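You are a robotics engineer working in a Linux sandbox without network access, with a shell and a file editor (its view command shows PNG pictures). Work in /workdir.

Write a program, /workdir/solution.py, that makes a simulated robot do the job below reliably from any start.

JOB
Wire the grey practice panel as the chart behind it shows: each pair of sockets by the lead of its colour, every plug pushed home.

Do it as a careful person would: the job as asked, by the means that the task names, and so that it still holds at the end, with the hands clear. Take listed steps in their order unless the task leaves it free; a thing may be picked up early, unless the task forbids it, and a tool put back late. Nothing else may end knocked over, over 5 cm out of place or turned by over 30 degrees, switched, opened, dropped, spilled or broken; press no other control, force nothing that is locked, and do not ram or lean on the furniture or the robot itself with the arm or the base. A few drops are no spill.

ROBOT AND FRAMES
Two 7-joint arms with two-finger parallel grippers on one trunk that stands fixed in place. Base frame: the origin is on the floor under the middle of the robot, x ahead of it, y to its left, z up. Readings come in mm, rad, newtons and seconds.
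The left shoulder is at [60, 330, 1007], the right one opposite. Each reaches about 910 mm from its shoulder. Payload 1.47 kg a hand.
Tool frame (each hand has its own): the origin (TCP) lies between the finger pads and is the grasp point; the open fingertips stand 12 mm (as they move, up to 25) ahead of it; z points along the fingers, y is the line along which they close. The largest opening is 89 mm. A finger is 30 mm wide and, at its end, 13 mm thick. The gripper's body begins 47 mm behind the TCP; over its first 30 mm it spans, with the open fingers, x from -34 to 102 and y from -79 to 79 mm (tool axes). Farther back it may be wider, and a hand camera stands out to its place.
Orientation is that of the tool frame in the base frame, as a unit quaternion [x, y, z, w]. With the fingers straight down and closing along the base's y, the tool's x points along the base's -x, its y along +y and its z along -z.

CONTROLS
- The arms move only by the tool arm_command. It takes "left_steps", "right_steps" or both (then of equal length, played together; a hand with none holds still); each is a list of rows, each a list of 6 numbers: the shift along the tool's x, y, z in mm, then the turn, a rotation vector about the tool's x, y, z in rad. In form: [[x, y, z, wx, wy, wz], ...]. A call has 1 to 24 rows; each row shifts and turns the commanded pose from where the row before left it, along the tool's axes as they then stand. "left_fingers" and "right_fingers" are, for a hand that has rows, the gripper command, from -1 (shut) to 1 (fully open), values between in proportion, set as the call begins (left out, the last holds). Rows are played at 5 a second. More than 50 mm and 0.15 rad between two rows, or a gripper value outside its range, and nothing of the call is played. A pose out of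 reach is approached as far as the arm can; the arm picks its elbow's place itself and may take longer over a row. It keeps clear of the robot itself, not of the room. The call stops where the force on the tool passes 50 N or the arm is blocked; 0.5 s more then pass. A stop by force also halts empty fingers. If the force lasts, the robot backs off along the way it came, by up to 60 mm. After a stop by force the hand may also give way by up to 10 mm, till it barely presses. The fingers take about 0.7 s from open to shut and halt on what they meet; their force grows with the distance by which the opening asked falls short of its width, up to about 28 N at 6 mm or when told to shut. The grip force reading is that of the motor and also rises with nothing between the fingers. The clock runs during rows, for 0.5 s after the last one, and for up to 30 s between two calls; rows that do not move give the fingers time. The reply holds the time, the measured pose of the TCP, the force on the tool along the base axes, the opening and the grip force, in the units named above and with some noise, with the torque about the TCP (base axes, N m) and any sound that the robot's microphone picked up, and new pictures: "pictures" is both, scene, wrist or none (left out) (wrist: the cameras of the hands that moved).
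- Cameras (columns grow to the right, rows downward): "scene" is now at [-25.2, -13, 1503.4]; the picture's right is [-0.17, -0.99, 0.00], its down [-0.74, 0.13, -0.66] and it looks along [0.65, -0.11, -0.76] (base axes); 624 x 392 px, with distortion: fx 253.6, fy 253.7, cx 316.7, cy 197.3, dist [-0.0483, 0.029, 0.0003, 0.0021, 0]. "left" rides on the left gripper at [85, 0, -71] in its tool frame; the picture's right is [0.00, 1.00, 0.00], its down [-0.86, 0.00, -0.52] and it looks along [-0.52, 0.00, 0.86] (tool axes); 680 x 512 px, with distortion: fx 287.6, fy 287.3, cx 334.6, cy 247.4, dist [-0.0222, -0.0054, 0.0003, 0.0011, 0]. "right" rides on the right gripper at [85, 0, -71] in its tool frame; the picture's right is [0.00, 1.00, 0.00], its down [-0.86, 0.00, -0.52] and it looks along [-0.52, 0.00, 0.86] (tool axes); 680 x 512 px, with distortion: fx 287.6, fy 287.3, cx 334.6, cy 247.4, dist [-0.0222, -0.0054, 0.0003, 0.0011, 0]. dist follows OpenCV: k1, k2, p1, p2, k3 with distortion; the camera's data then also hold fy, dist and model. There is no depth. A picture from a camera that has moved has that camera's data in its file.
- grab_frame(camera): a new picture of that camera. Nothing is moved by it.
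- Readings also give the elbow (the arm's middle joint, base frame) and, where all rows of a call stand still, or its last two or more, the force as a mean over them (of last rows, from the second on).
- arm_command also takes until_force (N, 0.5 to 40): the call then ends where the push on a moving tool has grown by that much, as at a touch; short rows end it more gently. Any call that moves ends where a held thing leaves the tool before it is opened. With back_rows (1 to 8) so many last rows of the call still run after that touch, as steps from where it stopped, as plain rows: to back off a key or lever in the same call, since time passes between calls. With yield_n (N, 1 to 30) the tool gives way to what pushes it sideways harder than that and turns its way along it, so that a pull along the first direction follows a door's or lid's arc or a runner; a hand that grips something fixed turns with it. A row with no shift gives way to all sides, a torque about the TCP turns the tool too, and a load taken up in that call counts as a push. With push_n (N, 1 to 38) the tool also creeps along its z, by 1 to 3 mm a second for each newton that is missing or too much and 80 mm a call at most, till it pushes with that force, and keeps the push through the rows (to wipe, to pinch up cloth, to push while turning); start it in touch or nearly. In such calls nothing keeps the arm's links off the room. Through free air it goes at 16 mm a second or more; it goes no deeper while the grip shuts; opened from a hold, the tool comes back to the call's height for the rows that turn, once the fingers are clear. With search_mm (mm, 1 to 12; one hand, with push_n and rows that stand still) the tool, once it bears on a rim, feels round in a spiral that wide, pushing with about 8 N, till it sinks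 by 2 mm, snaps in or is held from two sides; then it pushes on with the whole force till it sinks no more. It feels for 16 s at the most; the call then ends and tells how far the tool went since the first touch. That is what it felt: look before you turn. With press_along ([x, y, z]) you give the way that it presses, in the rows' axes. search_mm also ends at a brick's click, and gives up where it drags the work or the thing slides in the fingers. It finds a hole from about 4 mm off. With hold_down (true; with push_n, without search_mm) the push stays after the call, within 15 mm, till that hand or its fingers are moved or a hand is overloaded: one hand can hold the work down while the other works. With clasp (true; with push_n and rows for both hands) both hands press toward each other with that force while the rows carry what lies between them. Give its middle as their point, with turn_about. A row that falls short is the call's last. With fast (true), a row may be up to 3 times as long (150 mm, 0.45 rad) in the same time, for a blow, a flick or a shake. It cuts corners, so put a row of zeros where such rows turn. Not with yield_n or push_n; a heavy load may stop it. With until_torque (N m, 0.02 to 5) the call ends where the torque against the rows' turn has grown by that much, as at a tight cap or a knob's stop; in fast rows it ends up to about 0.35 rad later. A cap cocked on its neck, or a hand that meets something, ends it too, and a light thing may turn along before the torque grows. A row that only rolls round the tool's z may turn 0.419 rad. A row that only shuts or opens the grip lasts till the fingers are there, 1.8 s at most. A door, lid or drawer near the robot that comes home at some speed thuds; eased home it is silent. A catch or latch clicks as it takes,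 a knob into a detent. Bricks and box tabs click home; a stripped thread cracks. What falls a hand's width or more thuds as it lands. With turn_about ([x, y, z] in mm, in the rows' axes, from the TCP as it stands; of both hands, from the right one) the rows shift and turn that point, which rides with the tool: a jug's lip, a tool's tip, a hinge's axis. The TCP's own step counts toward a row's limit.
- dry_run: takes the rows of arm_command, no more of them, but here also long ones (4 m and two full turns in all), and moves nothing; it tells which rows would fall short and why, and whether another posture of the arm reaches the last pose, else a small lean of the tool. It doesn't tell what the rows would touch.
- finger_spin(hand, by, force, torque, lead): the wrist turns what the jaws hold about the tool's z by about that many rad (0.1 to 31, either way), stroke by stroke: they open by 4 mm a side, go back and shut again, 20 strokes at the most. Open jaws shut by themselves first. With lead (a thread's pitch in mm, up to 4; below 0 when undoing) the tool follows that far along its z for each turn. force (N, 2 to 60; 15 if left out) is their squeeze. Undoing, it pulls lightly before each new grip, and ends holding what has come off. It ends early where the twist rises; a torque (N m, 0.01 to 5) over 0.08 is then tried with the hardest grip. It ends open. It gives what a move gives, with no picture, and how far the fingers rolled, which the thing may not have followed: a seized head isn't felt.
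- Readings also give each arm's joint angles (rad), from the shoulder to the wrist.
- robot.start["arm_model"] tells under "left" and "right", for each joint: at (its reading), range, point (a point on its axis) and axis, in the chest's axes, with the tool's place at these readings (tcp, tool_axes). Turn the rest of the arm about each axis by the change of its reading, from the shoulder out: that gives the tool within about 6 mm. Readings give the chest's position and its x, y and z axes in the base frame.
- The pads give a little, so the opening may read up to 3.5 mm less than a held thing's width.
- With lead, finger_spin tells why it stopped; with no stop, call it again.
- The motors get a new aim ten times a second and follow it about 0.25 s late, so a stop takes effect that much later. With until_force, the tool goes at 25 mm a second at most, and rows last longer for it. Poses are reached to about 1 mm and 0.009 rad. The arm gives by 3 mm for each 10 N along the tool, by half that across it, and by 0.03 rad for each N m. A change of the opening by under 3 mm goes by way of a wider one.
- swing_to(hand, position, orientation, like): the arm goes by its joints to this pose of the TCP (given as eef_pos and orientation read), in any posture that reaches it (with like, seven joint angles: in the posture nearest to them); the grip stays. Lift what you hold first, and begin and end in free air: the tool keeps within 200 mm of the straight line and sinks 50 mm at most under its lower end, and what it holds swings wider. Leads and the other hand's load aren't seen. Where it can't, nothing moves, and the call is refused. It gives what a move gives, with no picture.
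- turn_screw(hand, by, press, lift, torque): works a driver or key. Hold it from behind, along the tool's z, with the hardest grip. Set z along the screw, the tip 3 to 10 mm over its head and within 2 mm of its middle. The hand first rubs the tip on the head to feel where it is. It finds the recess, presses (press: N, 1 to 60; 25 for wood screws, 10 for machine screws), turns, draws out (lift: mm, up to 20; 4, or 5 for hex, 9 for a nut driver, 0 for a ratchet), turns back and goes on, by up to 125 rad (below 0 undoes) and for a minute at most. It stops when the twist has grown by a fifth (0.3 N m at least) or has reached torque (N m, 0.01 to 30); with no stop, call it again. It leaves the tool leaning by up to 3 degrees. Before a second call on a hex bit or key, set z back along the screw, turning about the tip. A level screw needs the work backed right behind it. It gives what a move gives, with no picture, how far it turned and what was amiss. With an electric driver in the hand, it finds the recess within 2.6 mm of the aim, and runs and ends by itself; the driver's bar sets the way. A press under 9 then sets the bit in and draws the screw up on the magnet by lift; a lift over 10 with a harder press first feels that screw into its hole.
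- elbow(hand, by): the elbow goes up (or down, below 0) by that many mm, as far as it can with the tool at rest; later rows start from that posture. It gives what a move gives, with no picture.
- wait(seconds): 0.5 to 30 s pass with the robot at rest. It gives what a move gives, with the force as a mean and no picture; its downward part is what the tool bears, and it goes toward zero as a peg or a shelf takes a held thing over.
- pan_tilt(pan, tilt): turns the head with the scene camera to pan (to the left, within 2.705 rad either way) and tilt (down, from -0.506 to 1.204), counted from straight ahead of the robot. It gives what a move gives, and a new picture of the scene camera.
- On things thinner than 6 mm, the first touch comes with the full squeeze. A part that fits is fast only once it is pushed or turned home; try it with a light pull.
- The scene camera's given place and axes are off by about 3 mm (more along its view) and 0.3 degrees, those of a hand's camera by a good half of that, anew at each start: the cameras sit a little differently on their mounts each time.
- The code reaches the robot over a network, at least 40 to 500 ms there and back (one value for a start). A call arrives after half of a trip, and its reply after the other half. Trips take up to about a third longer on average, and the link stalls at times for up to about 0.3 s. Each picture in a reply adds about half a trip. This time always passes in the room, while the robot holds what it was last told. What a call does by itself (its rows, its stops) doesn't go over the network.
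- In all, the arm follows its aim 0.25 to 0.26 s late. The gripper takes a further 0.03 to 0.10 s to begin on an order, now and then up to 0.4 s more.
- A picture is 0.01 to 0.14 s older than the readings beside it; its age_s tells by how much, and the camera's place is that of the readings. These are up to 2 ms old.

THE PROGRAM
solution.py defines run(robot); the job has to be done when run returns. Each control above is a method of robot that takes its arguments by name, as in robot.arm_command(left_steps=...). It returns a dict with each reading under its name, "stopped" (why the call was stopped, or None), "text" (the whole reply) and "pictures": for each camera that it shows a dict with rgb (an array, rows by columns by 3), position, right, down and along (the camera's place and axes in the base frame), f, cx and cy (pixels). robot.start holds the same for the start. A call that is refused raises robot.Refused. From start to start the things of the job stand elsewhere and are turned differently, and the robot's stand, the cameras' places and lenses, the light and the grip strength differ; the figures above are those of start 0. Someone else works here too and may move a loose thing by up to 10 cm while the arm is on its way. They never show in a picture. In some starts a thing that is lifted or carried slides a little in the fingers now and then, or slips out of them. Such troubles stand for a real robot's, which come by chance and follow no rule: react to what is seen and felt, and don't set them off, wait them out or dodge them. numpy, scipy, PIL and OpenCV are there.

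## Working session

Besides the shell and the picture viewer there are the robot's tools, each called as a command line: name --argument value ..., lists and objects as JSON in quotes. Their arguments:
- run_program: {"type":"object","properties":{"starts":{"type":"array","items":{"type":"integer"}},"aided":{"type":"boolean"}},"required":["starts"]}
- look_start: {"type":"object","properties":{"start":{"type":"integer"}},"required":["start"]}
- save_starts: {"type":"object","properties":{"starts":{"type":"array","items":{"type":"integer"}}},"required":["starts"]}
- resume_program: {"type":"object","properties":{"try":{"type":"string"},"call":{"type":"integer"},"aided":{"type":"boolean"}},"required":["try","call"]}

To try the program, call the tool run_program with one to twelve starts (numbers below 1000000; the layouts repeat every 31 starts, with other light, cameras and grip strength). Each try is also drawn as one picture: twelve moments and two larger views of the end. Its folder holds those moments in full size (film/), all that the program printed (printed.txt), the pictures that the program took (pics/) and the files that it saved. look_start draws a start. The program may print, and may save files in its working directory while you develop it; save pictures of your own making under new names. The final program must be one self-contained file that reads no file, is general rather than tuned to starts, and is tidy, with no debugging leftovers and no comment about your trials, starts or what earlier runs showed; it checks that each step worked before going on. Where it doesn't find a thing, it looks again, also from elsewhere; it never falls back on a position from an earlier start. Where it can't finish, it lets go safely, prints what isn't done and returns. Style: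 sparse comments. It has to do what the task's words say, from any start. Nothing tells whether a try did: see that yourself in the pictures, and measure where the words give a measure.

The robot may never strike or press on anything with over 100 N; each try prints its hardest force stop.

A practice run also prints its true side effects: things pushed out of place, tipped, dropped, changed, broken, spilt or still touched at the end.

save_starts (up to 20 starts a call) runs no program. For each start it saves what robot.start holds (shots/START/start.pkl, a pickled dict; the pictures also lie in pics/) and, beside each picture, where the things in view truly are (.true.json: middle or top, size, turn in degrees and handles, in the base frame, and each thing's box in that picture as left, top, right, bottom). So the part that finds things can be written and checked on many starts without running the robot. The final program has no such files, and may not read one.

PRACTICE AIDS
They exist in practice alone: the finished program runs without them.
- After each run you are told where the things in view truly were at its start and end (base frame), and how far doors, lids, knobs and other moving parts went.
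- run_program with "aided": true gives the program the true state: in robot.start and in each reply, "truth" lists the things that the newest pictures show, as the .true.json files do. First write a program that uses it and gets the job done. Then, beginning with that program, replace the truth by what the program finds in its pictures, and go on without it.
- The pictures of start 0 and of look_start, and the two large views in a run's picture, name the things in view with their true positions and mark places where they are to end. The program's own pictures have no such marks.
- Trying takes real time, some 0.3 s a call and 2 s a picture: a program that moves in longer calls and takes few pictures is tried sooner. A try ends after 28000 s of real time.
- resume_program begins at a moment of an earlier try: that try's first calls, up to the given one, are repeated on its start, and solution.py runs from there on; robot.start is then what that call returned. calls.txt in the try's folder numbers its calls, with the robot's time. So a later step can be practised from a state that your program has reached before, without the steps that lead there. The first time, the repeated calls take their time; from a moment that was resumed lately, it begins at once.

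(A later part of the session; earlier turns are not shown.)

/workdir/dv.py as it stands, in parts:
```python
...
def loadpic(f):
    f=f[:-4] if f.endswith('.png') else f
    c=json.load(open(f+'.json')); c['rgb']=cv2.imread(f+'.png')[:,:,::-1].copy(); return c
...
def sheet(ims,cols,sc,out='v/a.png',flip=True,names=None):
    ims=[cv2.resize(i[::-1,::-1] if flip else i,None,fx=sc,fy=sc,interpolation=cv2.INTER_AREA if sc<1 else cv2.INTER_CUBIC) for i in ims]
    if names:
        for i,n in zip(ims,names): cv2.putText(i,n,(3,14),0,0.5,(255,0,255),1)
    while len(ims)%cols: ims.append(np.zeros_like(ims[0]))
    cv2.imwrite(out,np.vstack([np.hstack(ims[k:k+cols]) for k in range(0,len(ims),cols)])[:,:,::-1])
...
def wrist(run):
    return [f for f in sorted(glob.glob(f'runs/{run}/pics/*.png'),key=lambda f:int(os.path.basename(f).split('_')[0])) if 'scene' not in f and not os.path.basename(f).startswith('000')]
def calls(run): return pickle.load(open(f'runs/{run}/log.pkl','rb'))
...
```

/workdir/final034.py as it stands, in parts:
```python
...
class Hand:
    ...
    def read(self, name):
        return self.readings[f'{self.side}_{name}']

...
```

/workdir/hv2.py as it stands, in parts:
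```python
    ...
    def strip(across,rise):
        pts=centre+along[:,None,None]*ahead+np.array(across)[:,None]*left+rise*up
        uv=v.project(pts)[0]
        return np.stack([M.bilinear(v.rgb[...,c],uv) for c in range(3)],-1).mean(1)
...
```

View /workdir/v/a.png

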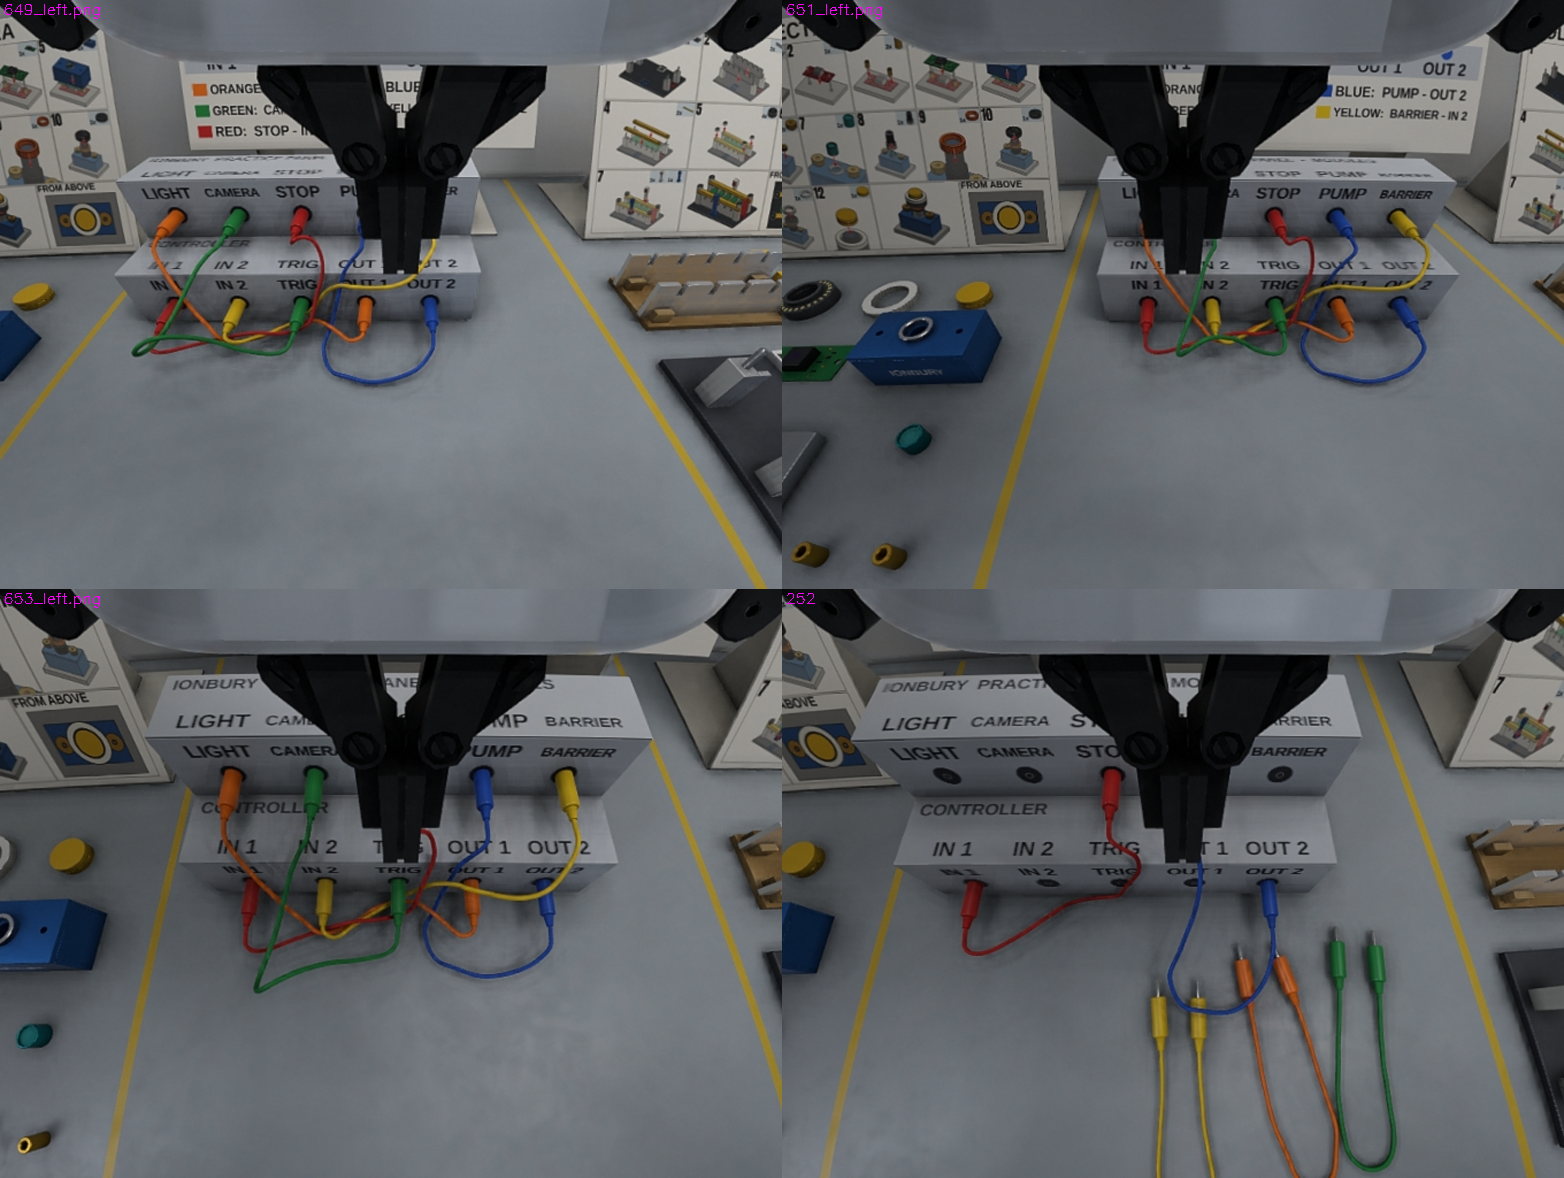

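```bash
cd /workdir && python3 -c "
from dv import *
w=wrist('038_start150')
a=w[28:68]; b=w[68:]
for n,x in (('a',a),('b',b)):
    sheet([loadpic(f)['rgb'] for f in x],7,0.42,out=f'v/{n}.png',names=[os.path.basename(f)[:-4] for f in x])
for r in range(143,155):
    print(r,len(wrist(f'038_start{r}')), sum(1 for _ in open(f'runs/038_start{r}/calls.txt')), open(f'runs/038_start{r}/printed.txt').read().strip())
"
```

```text
143 98 506 All ten plugs are home.
144 67 373 All ten plugs are home.
145 64 348 All ten plugs are home.
146 67 362 All ten plugs are home.
147 63 331 All ten plugs are home.
148 73 421 All ten plugs are home.
149 66 351 All ten plugs are home.
150 107 598 All ten plugs are home.
151 68 378 All ten plugs are home.
152 69 360 All ten plugs are home.
153 83 479 All ten plugs are home.
154 68 368 All ten plugs are home.
```

View /workdir/v/a.png

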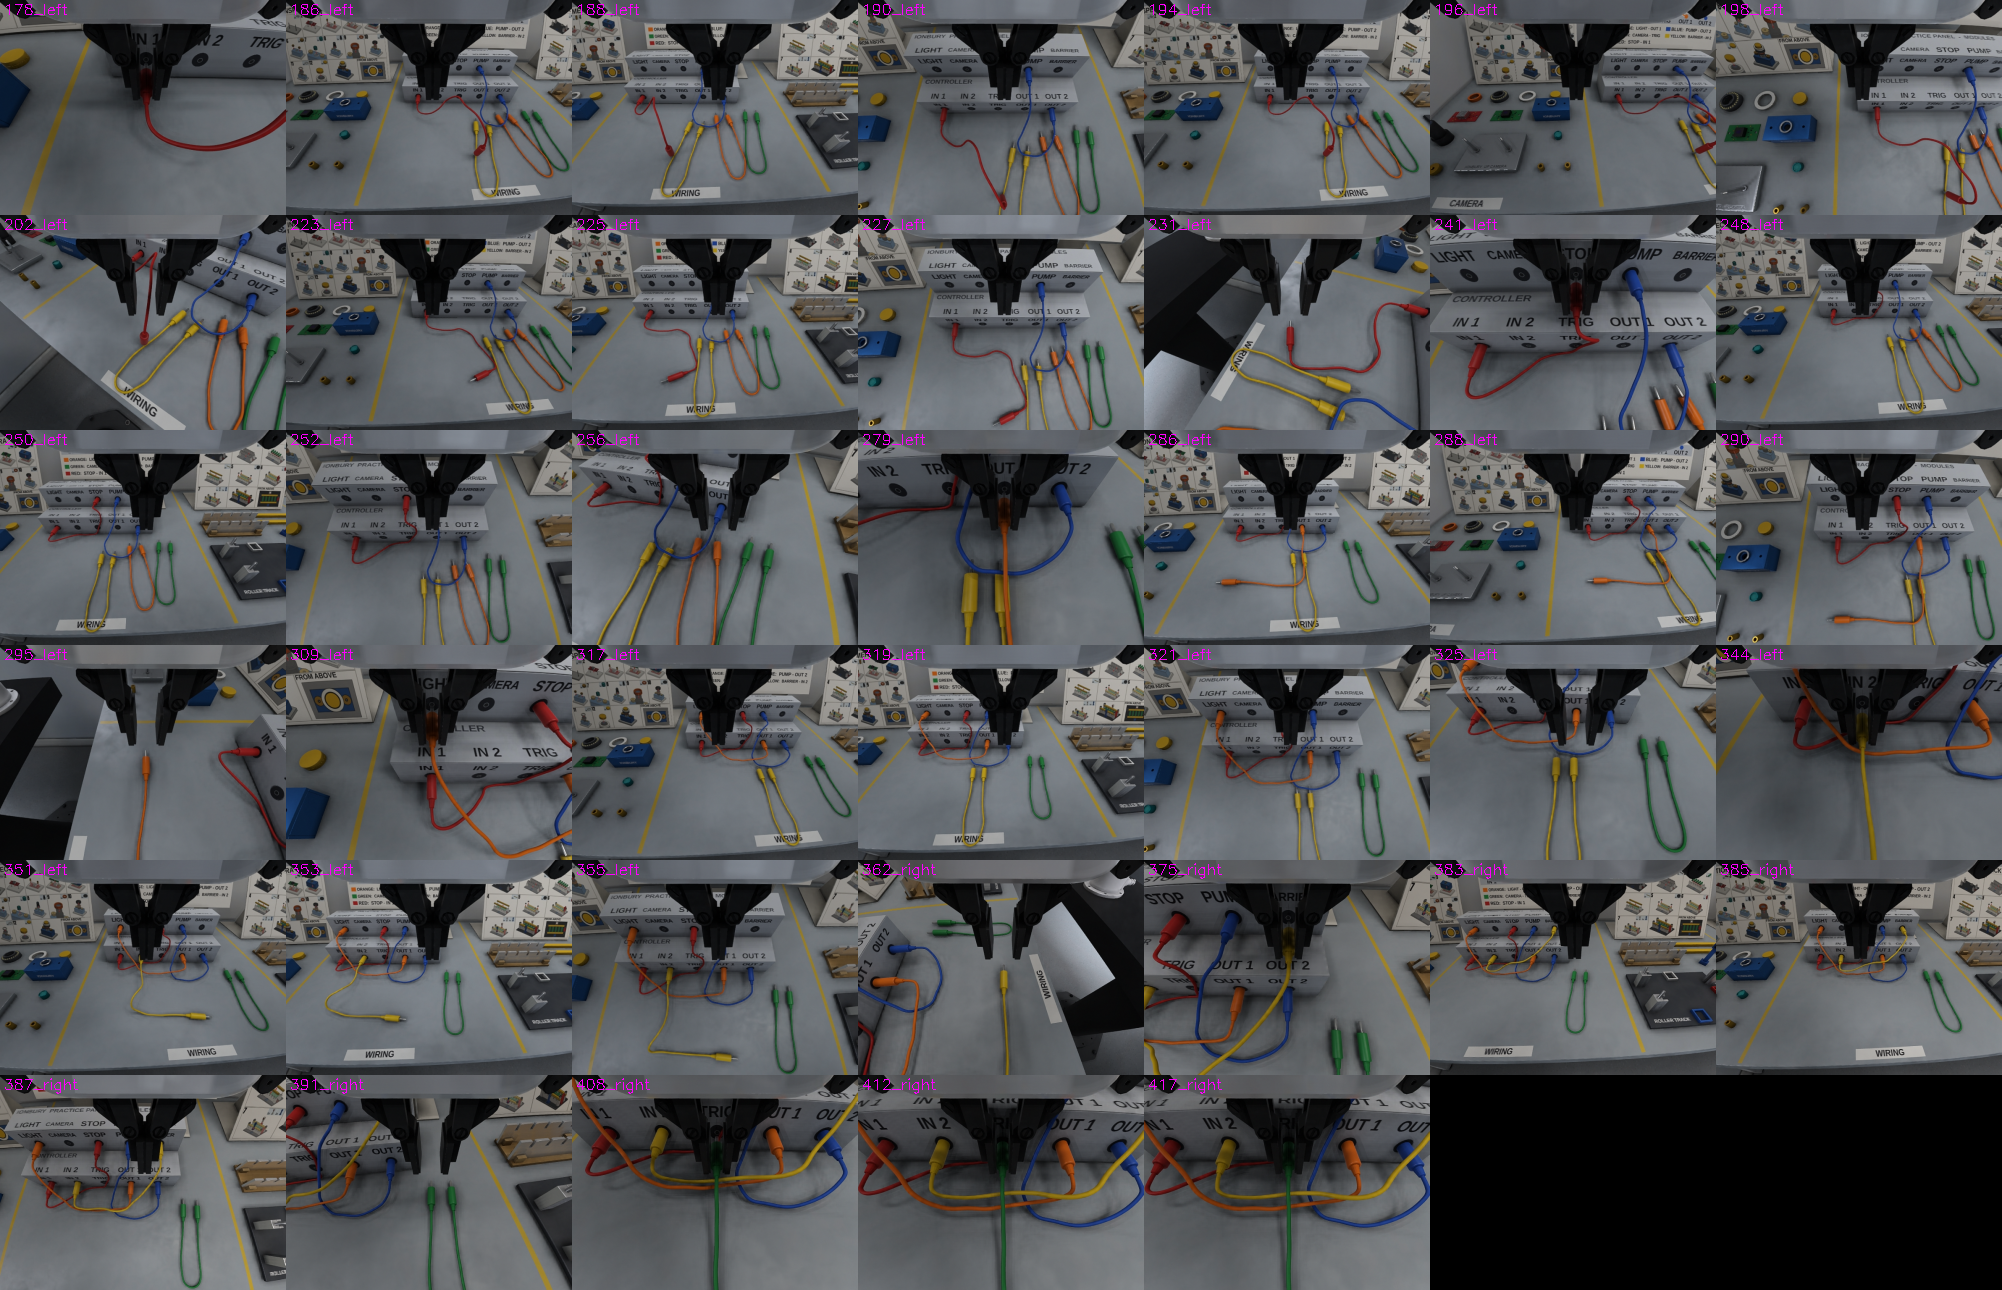

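View /workdir/v/b.png

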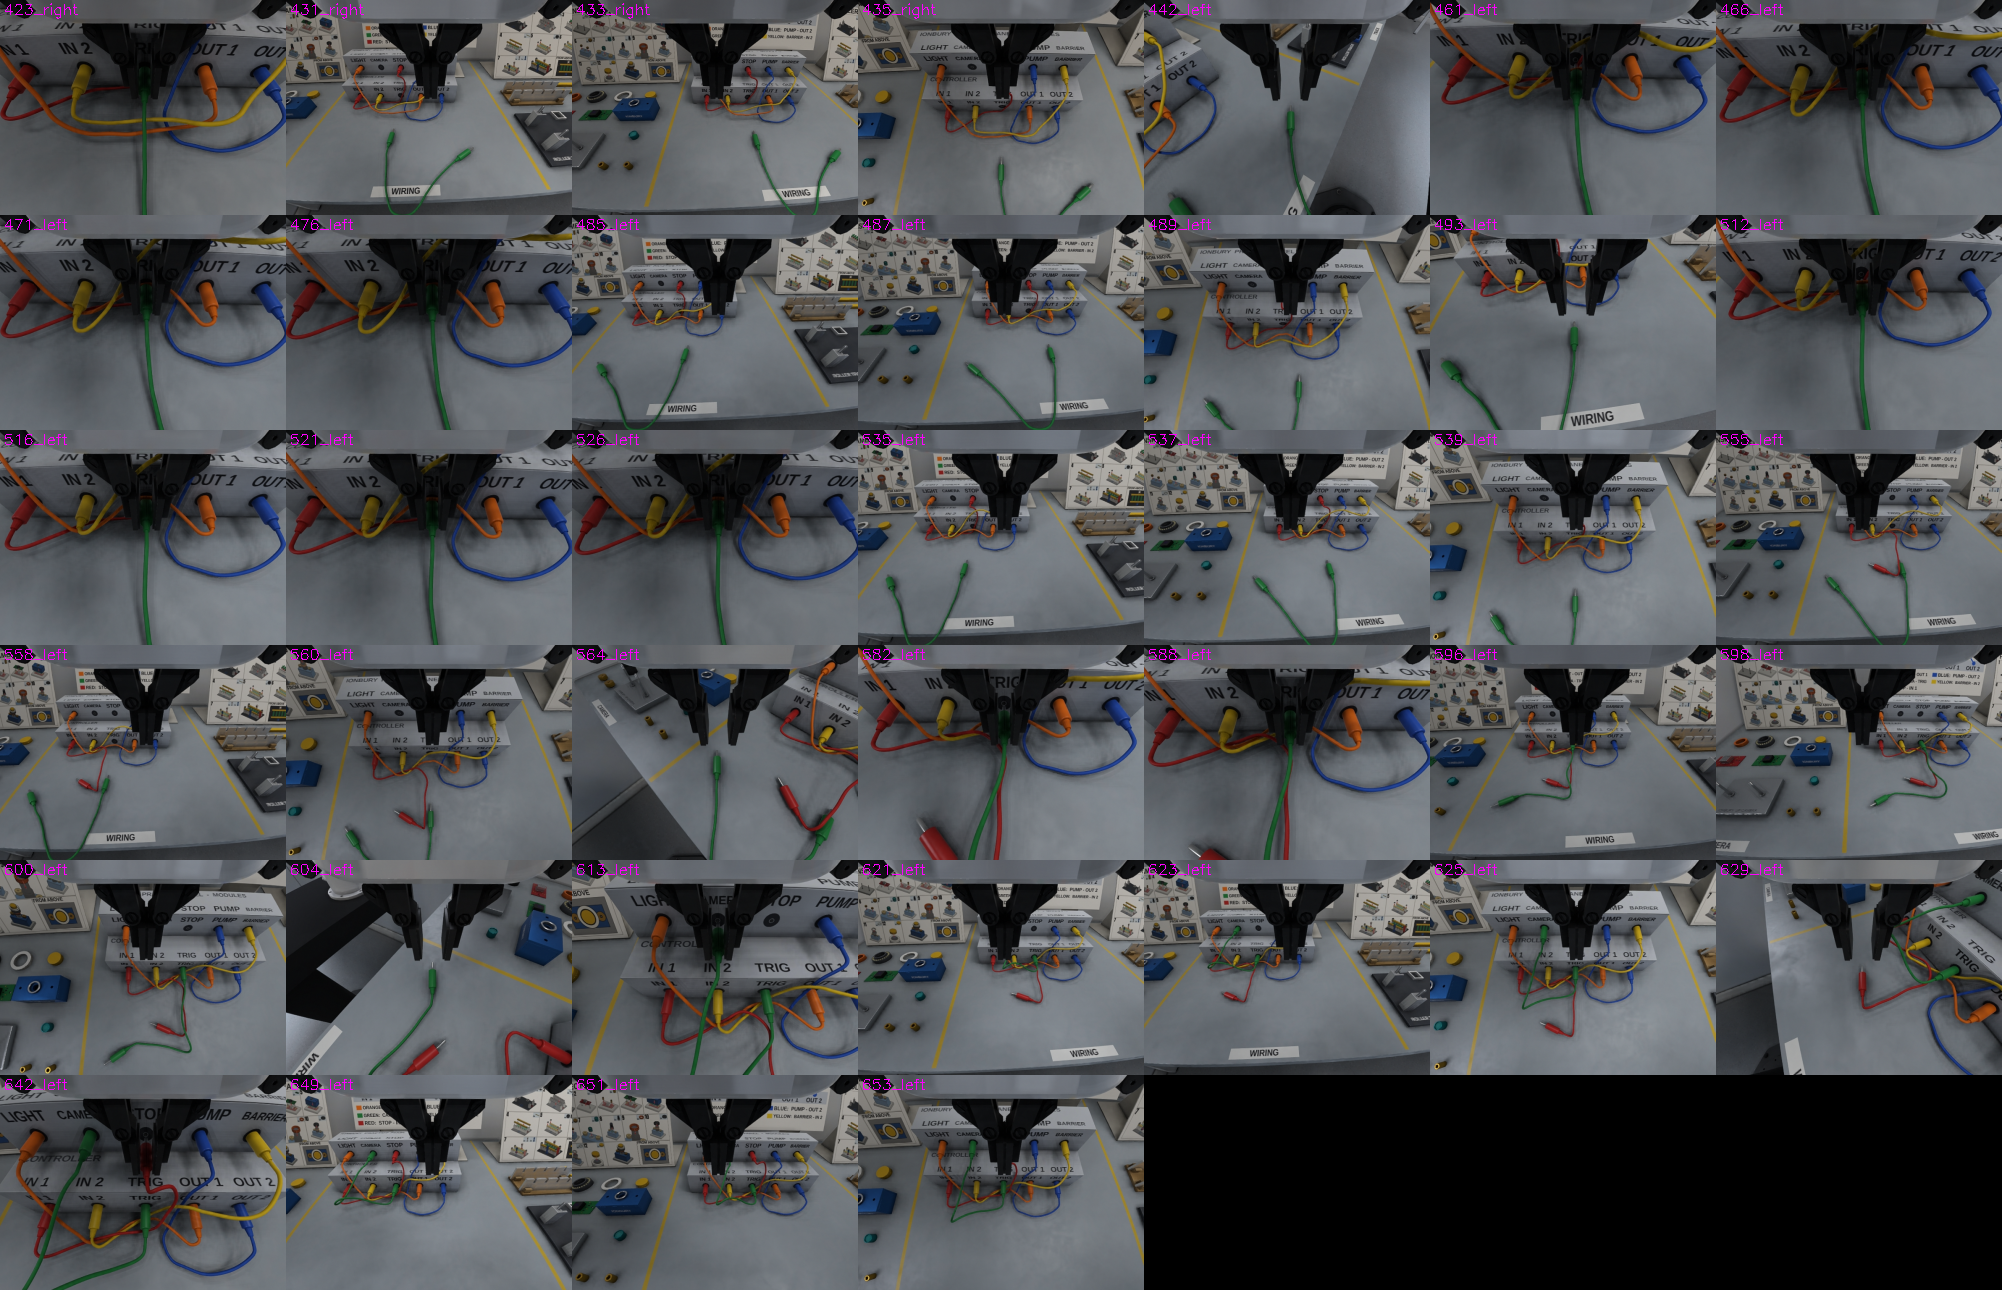

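```bash
cd /workdir && python3 -c "
from dv import *
for n,r in (('a',143),('b',153)):
    w=wrist(f'038_start{r}')[13:]
    sheet([loadpic(f)['rgb'] for f in w],10,0.3,out=f'v/{n}.png',names=[os.path.basename(f)[:-4] for f in w])
"
```

```text
(no output)
```

View /workdir/v/a.png

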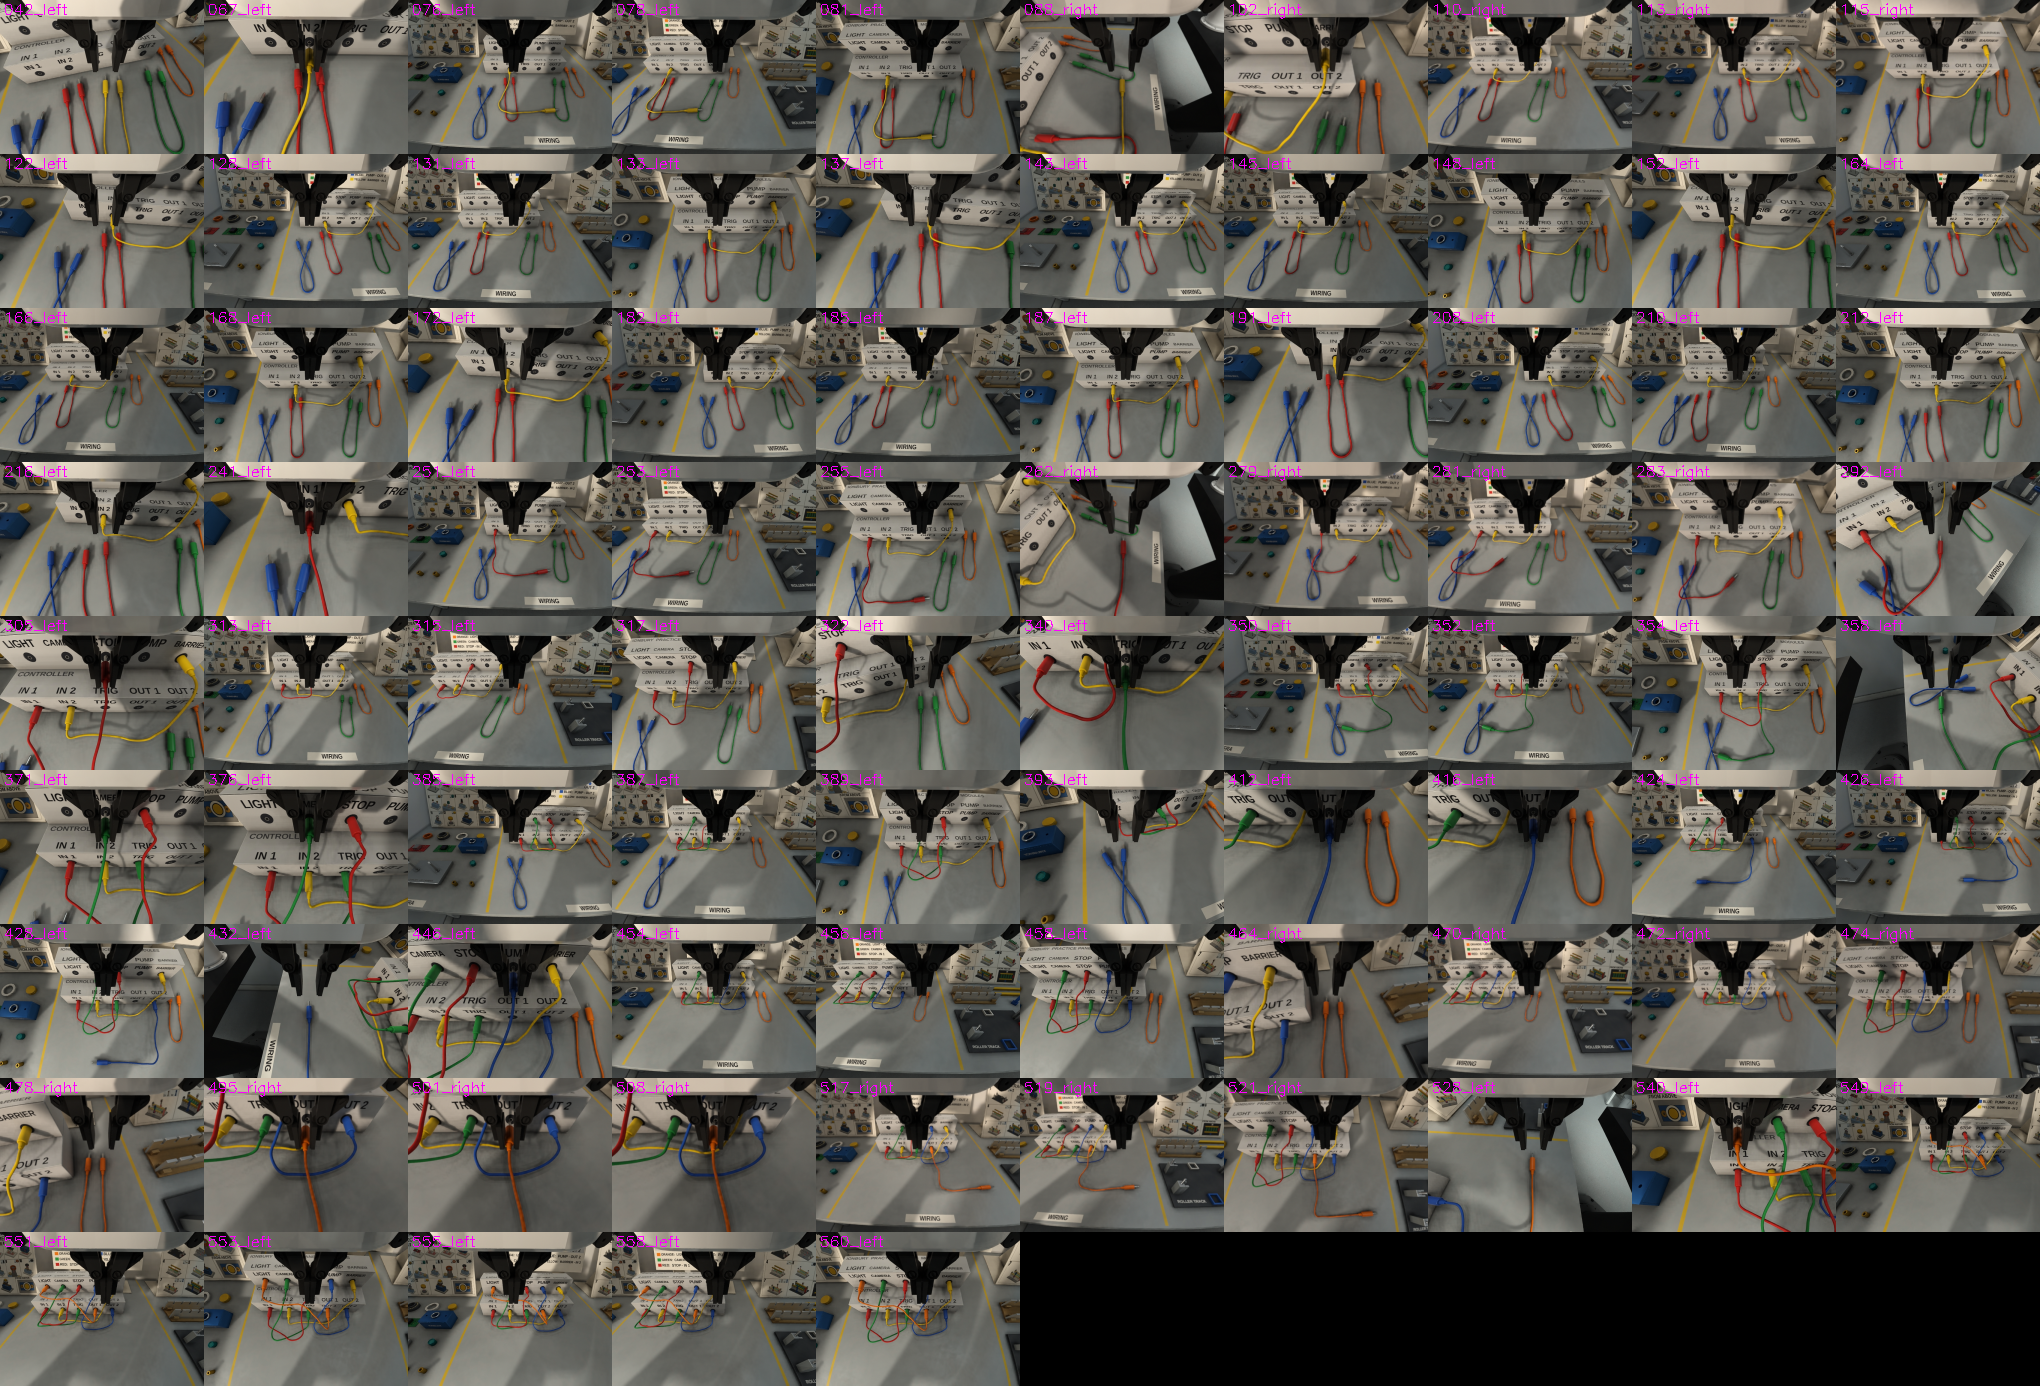

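View /workdir/v/b.png

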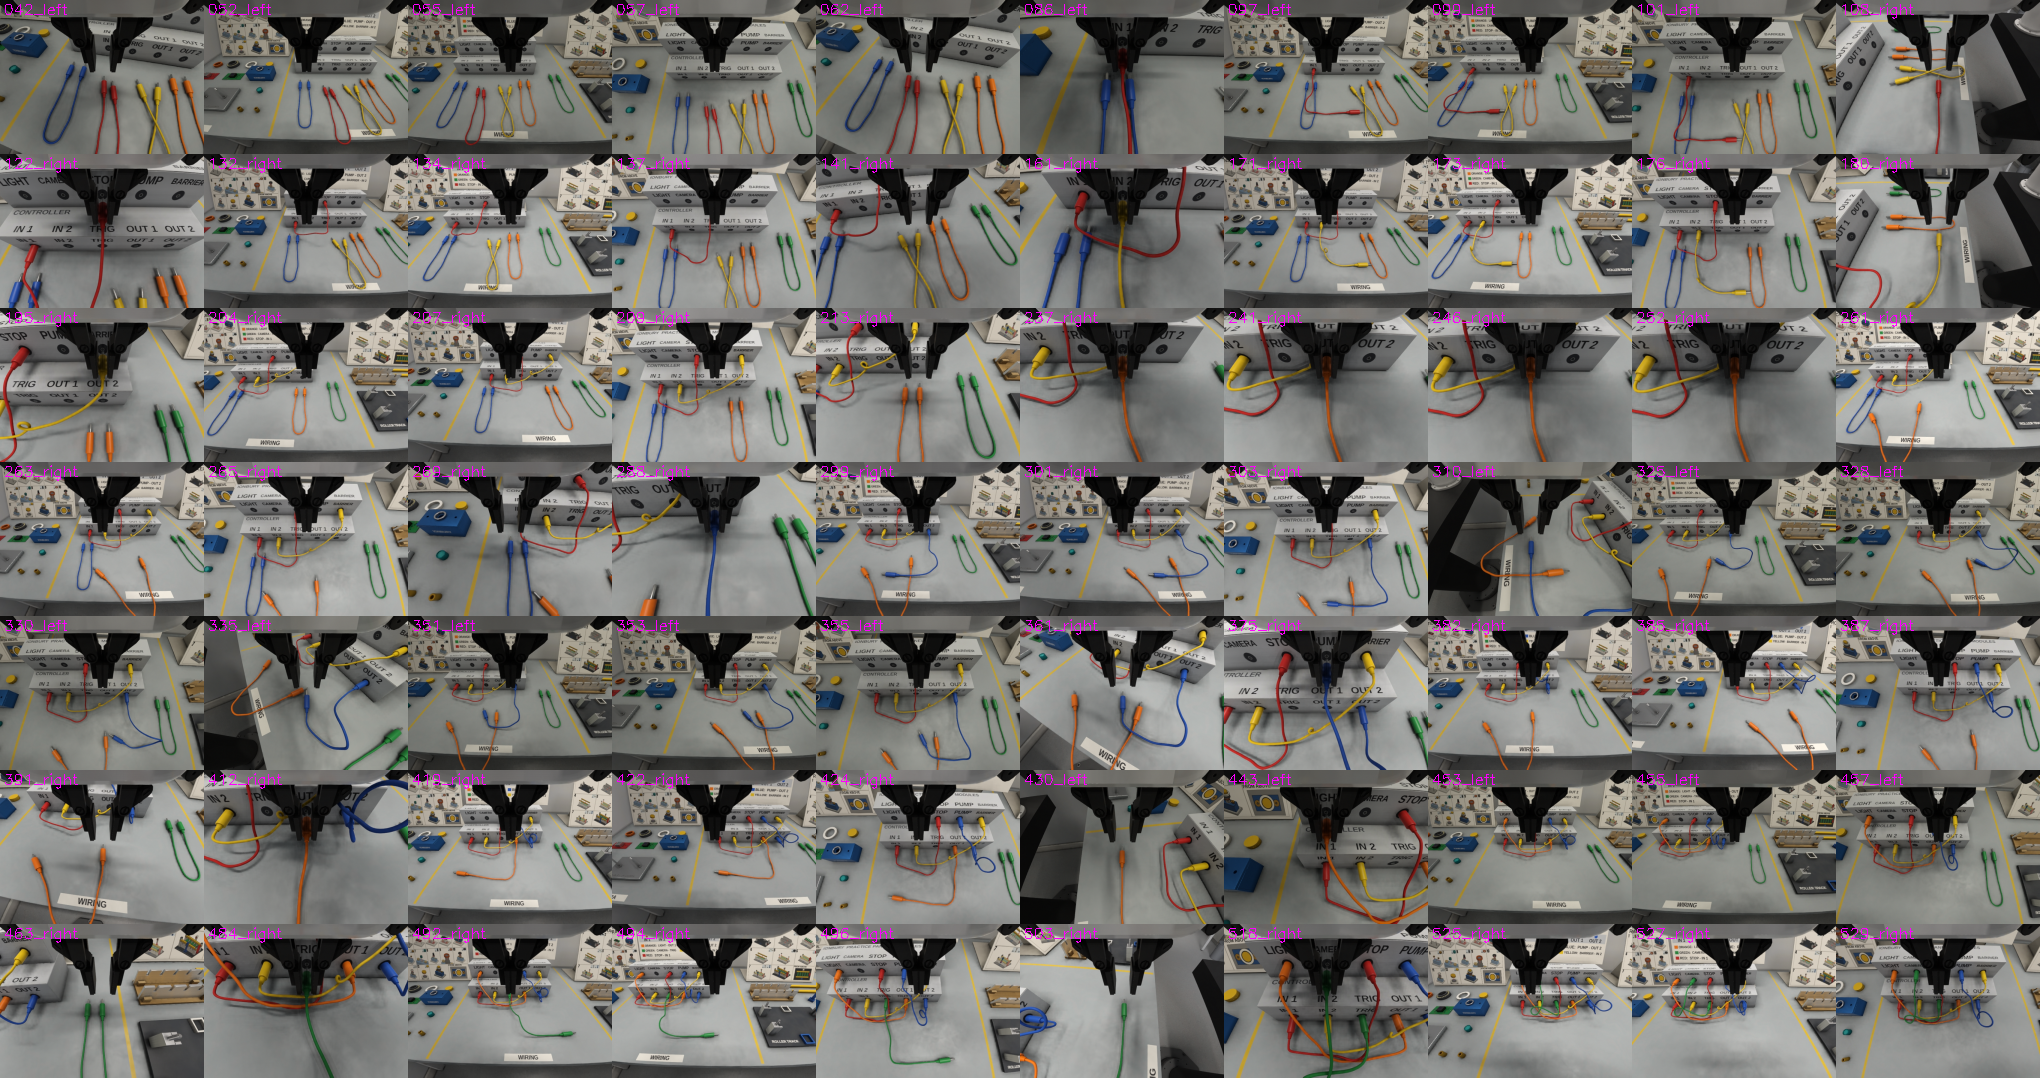

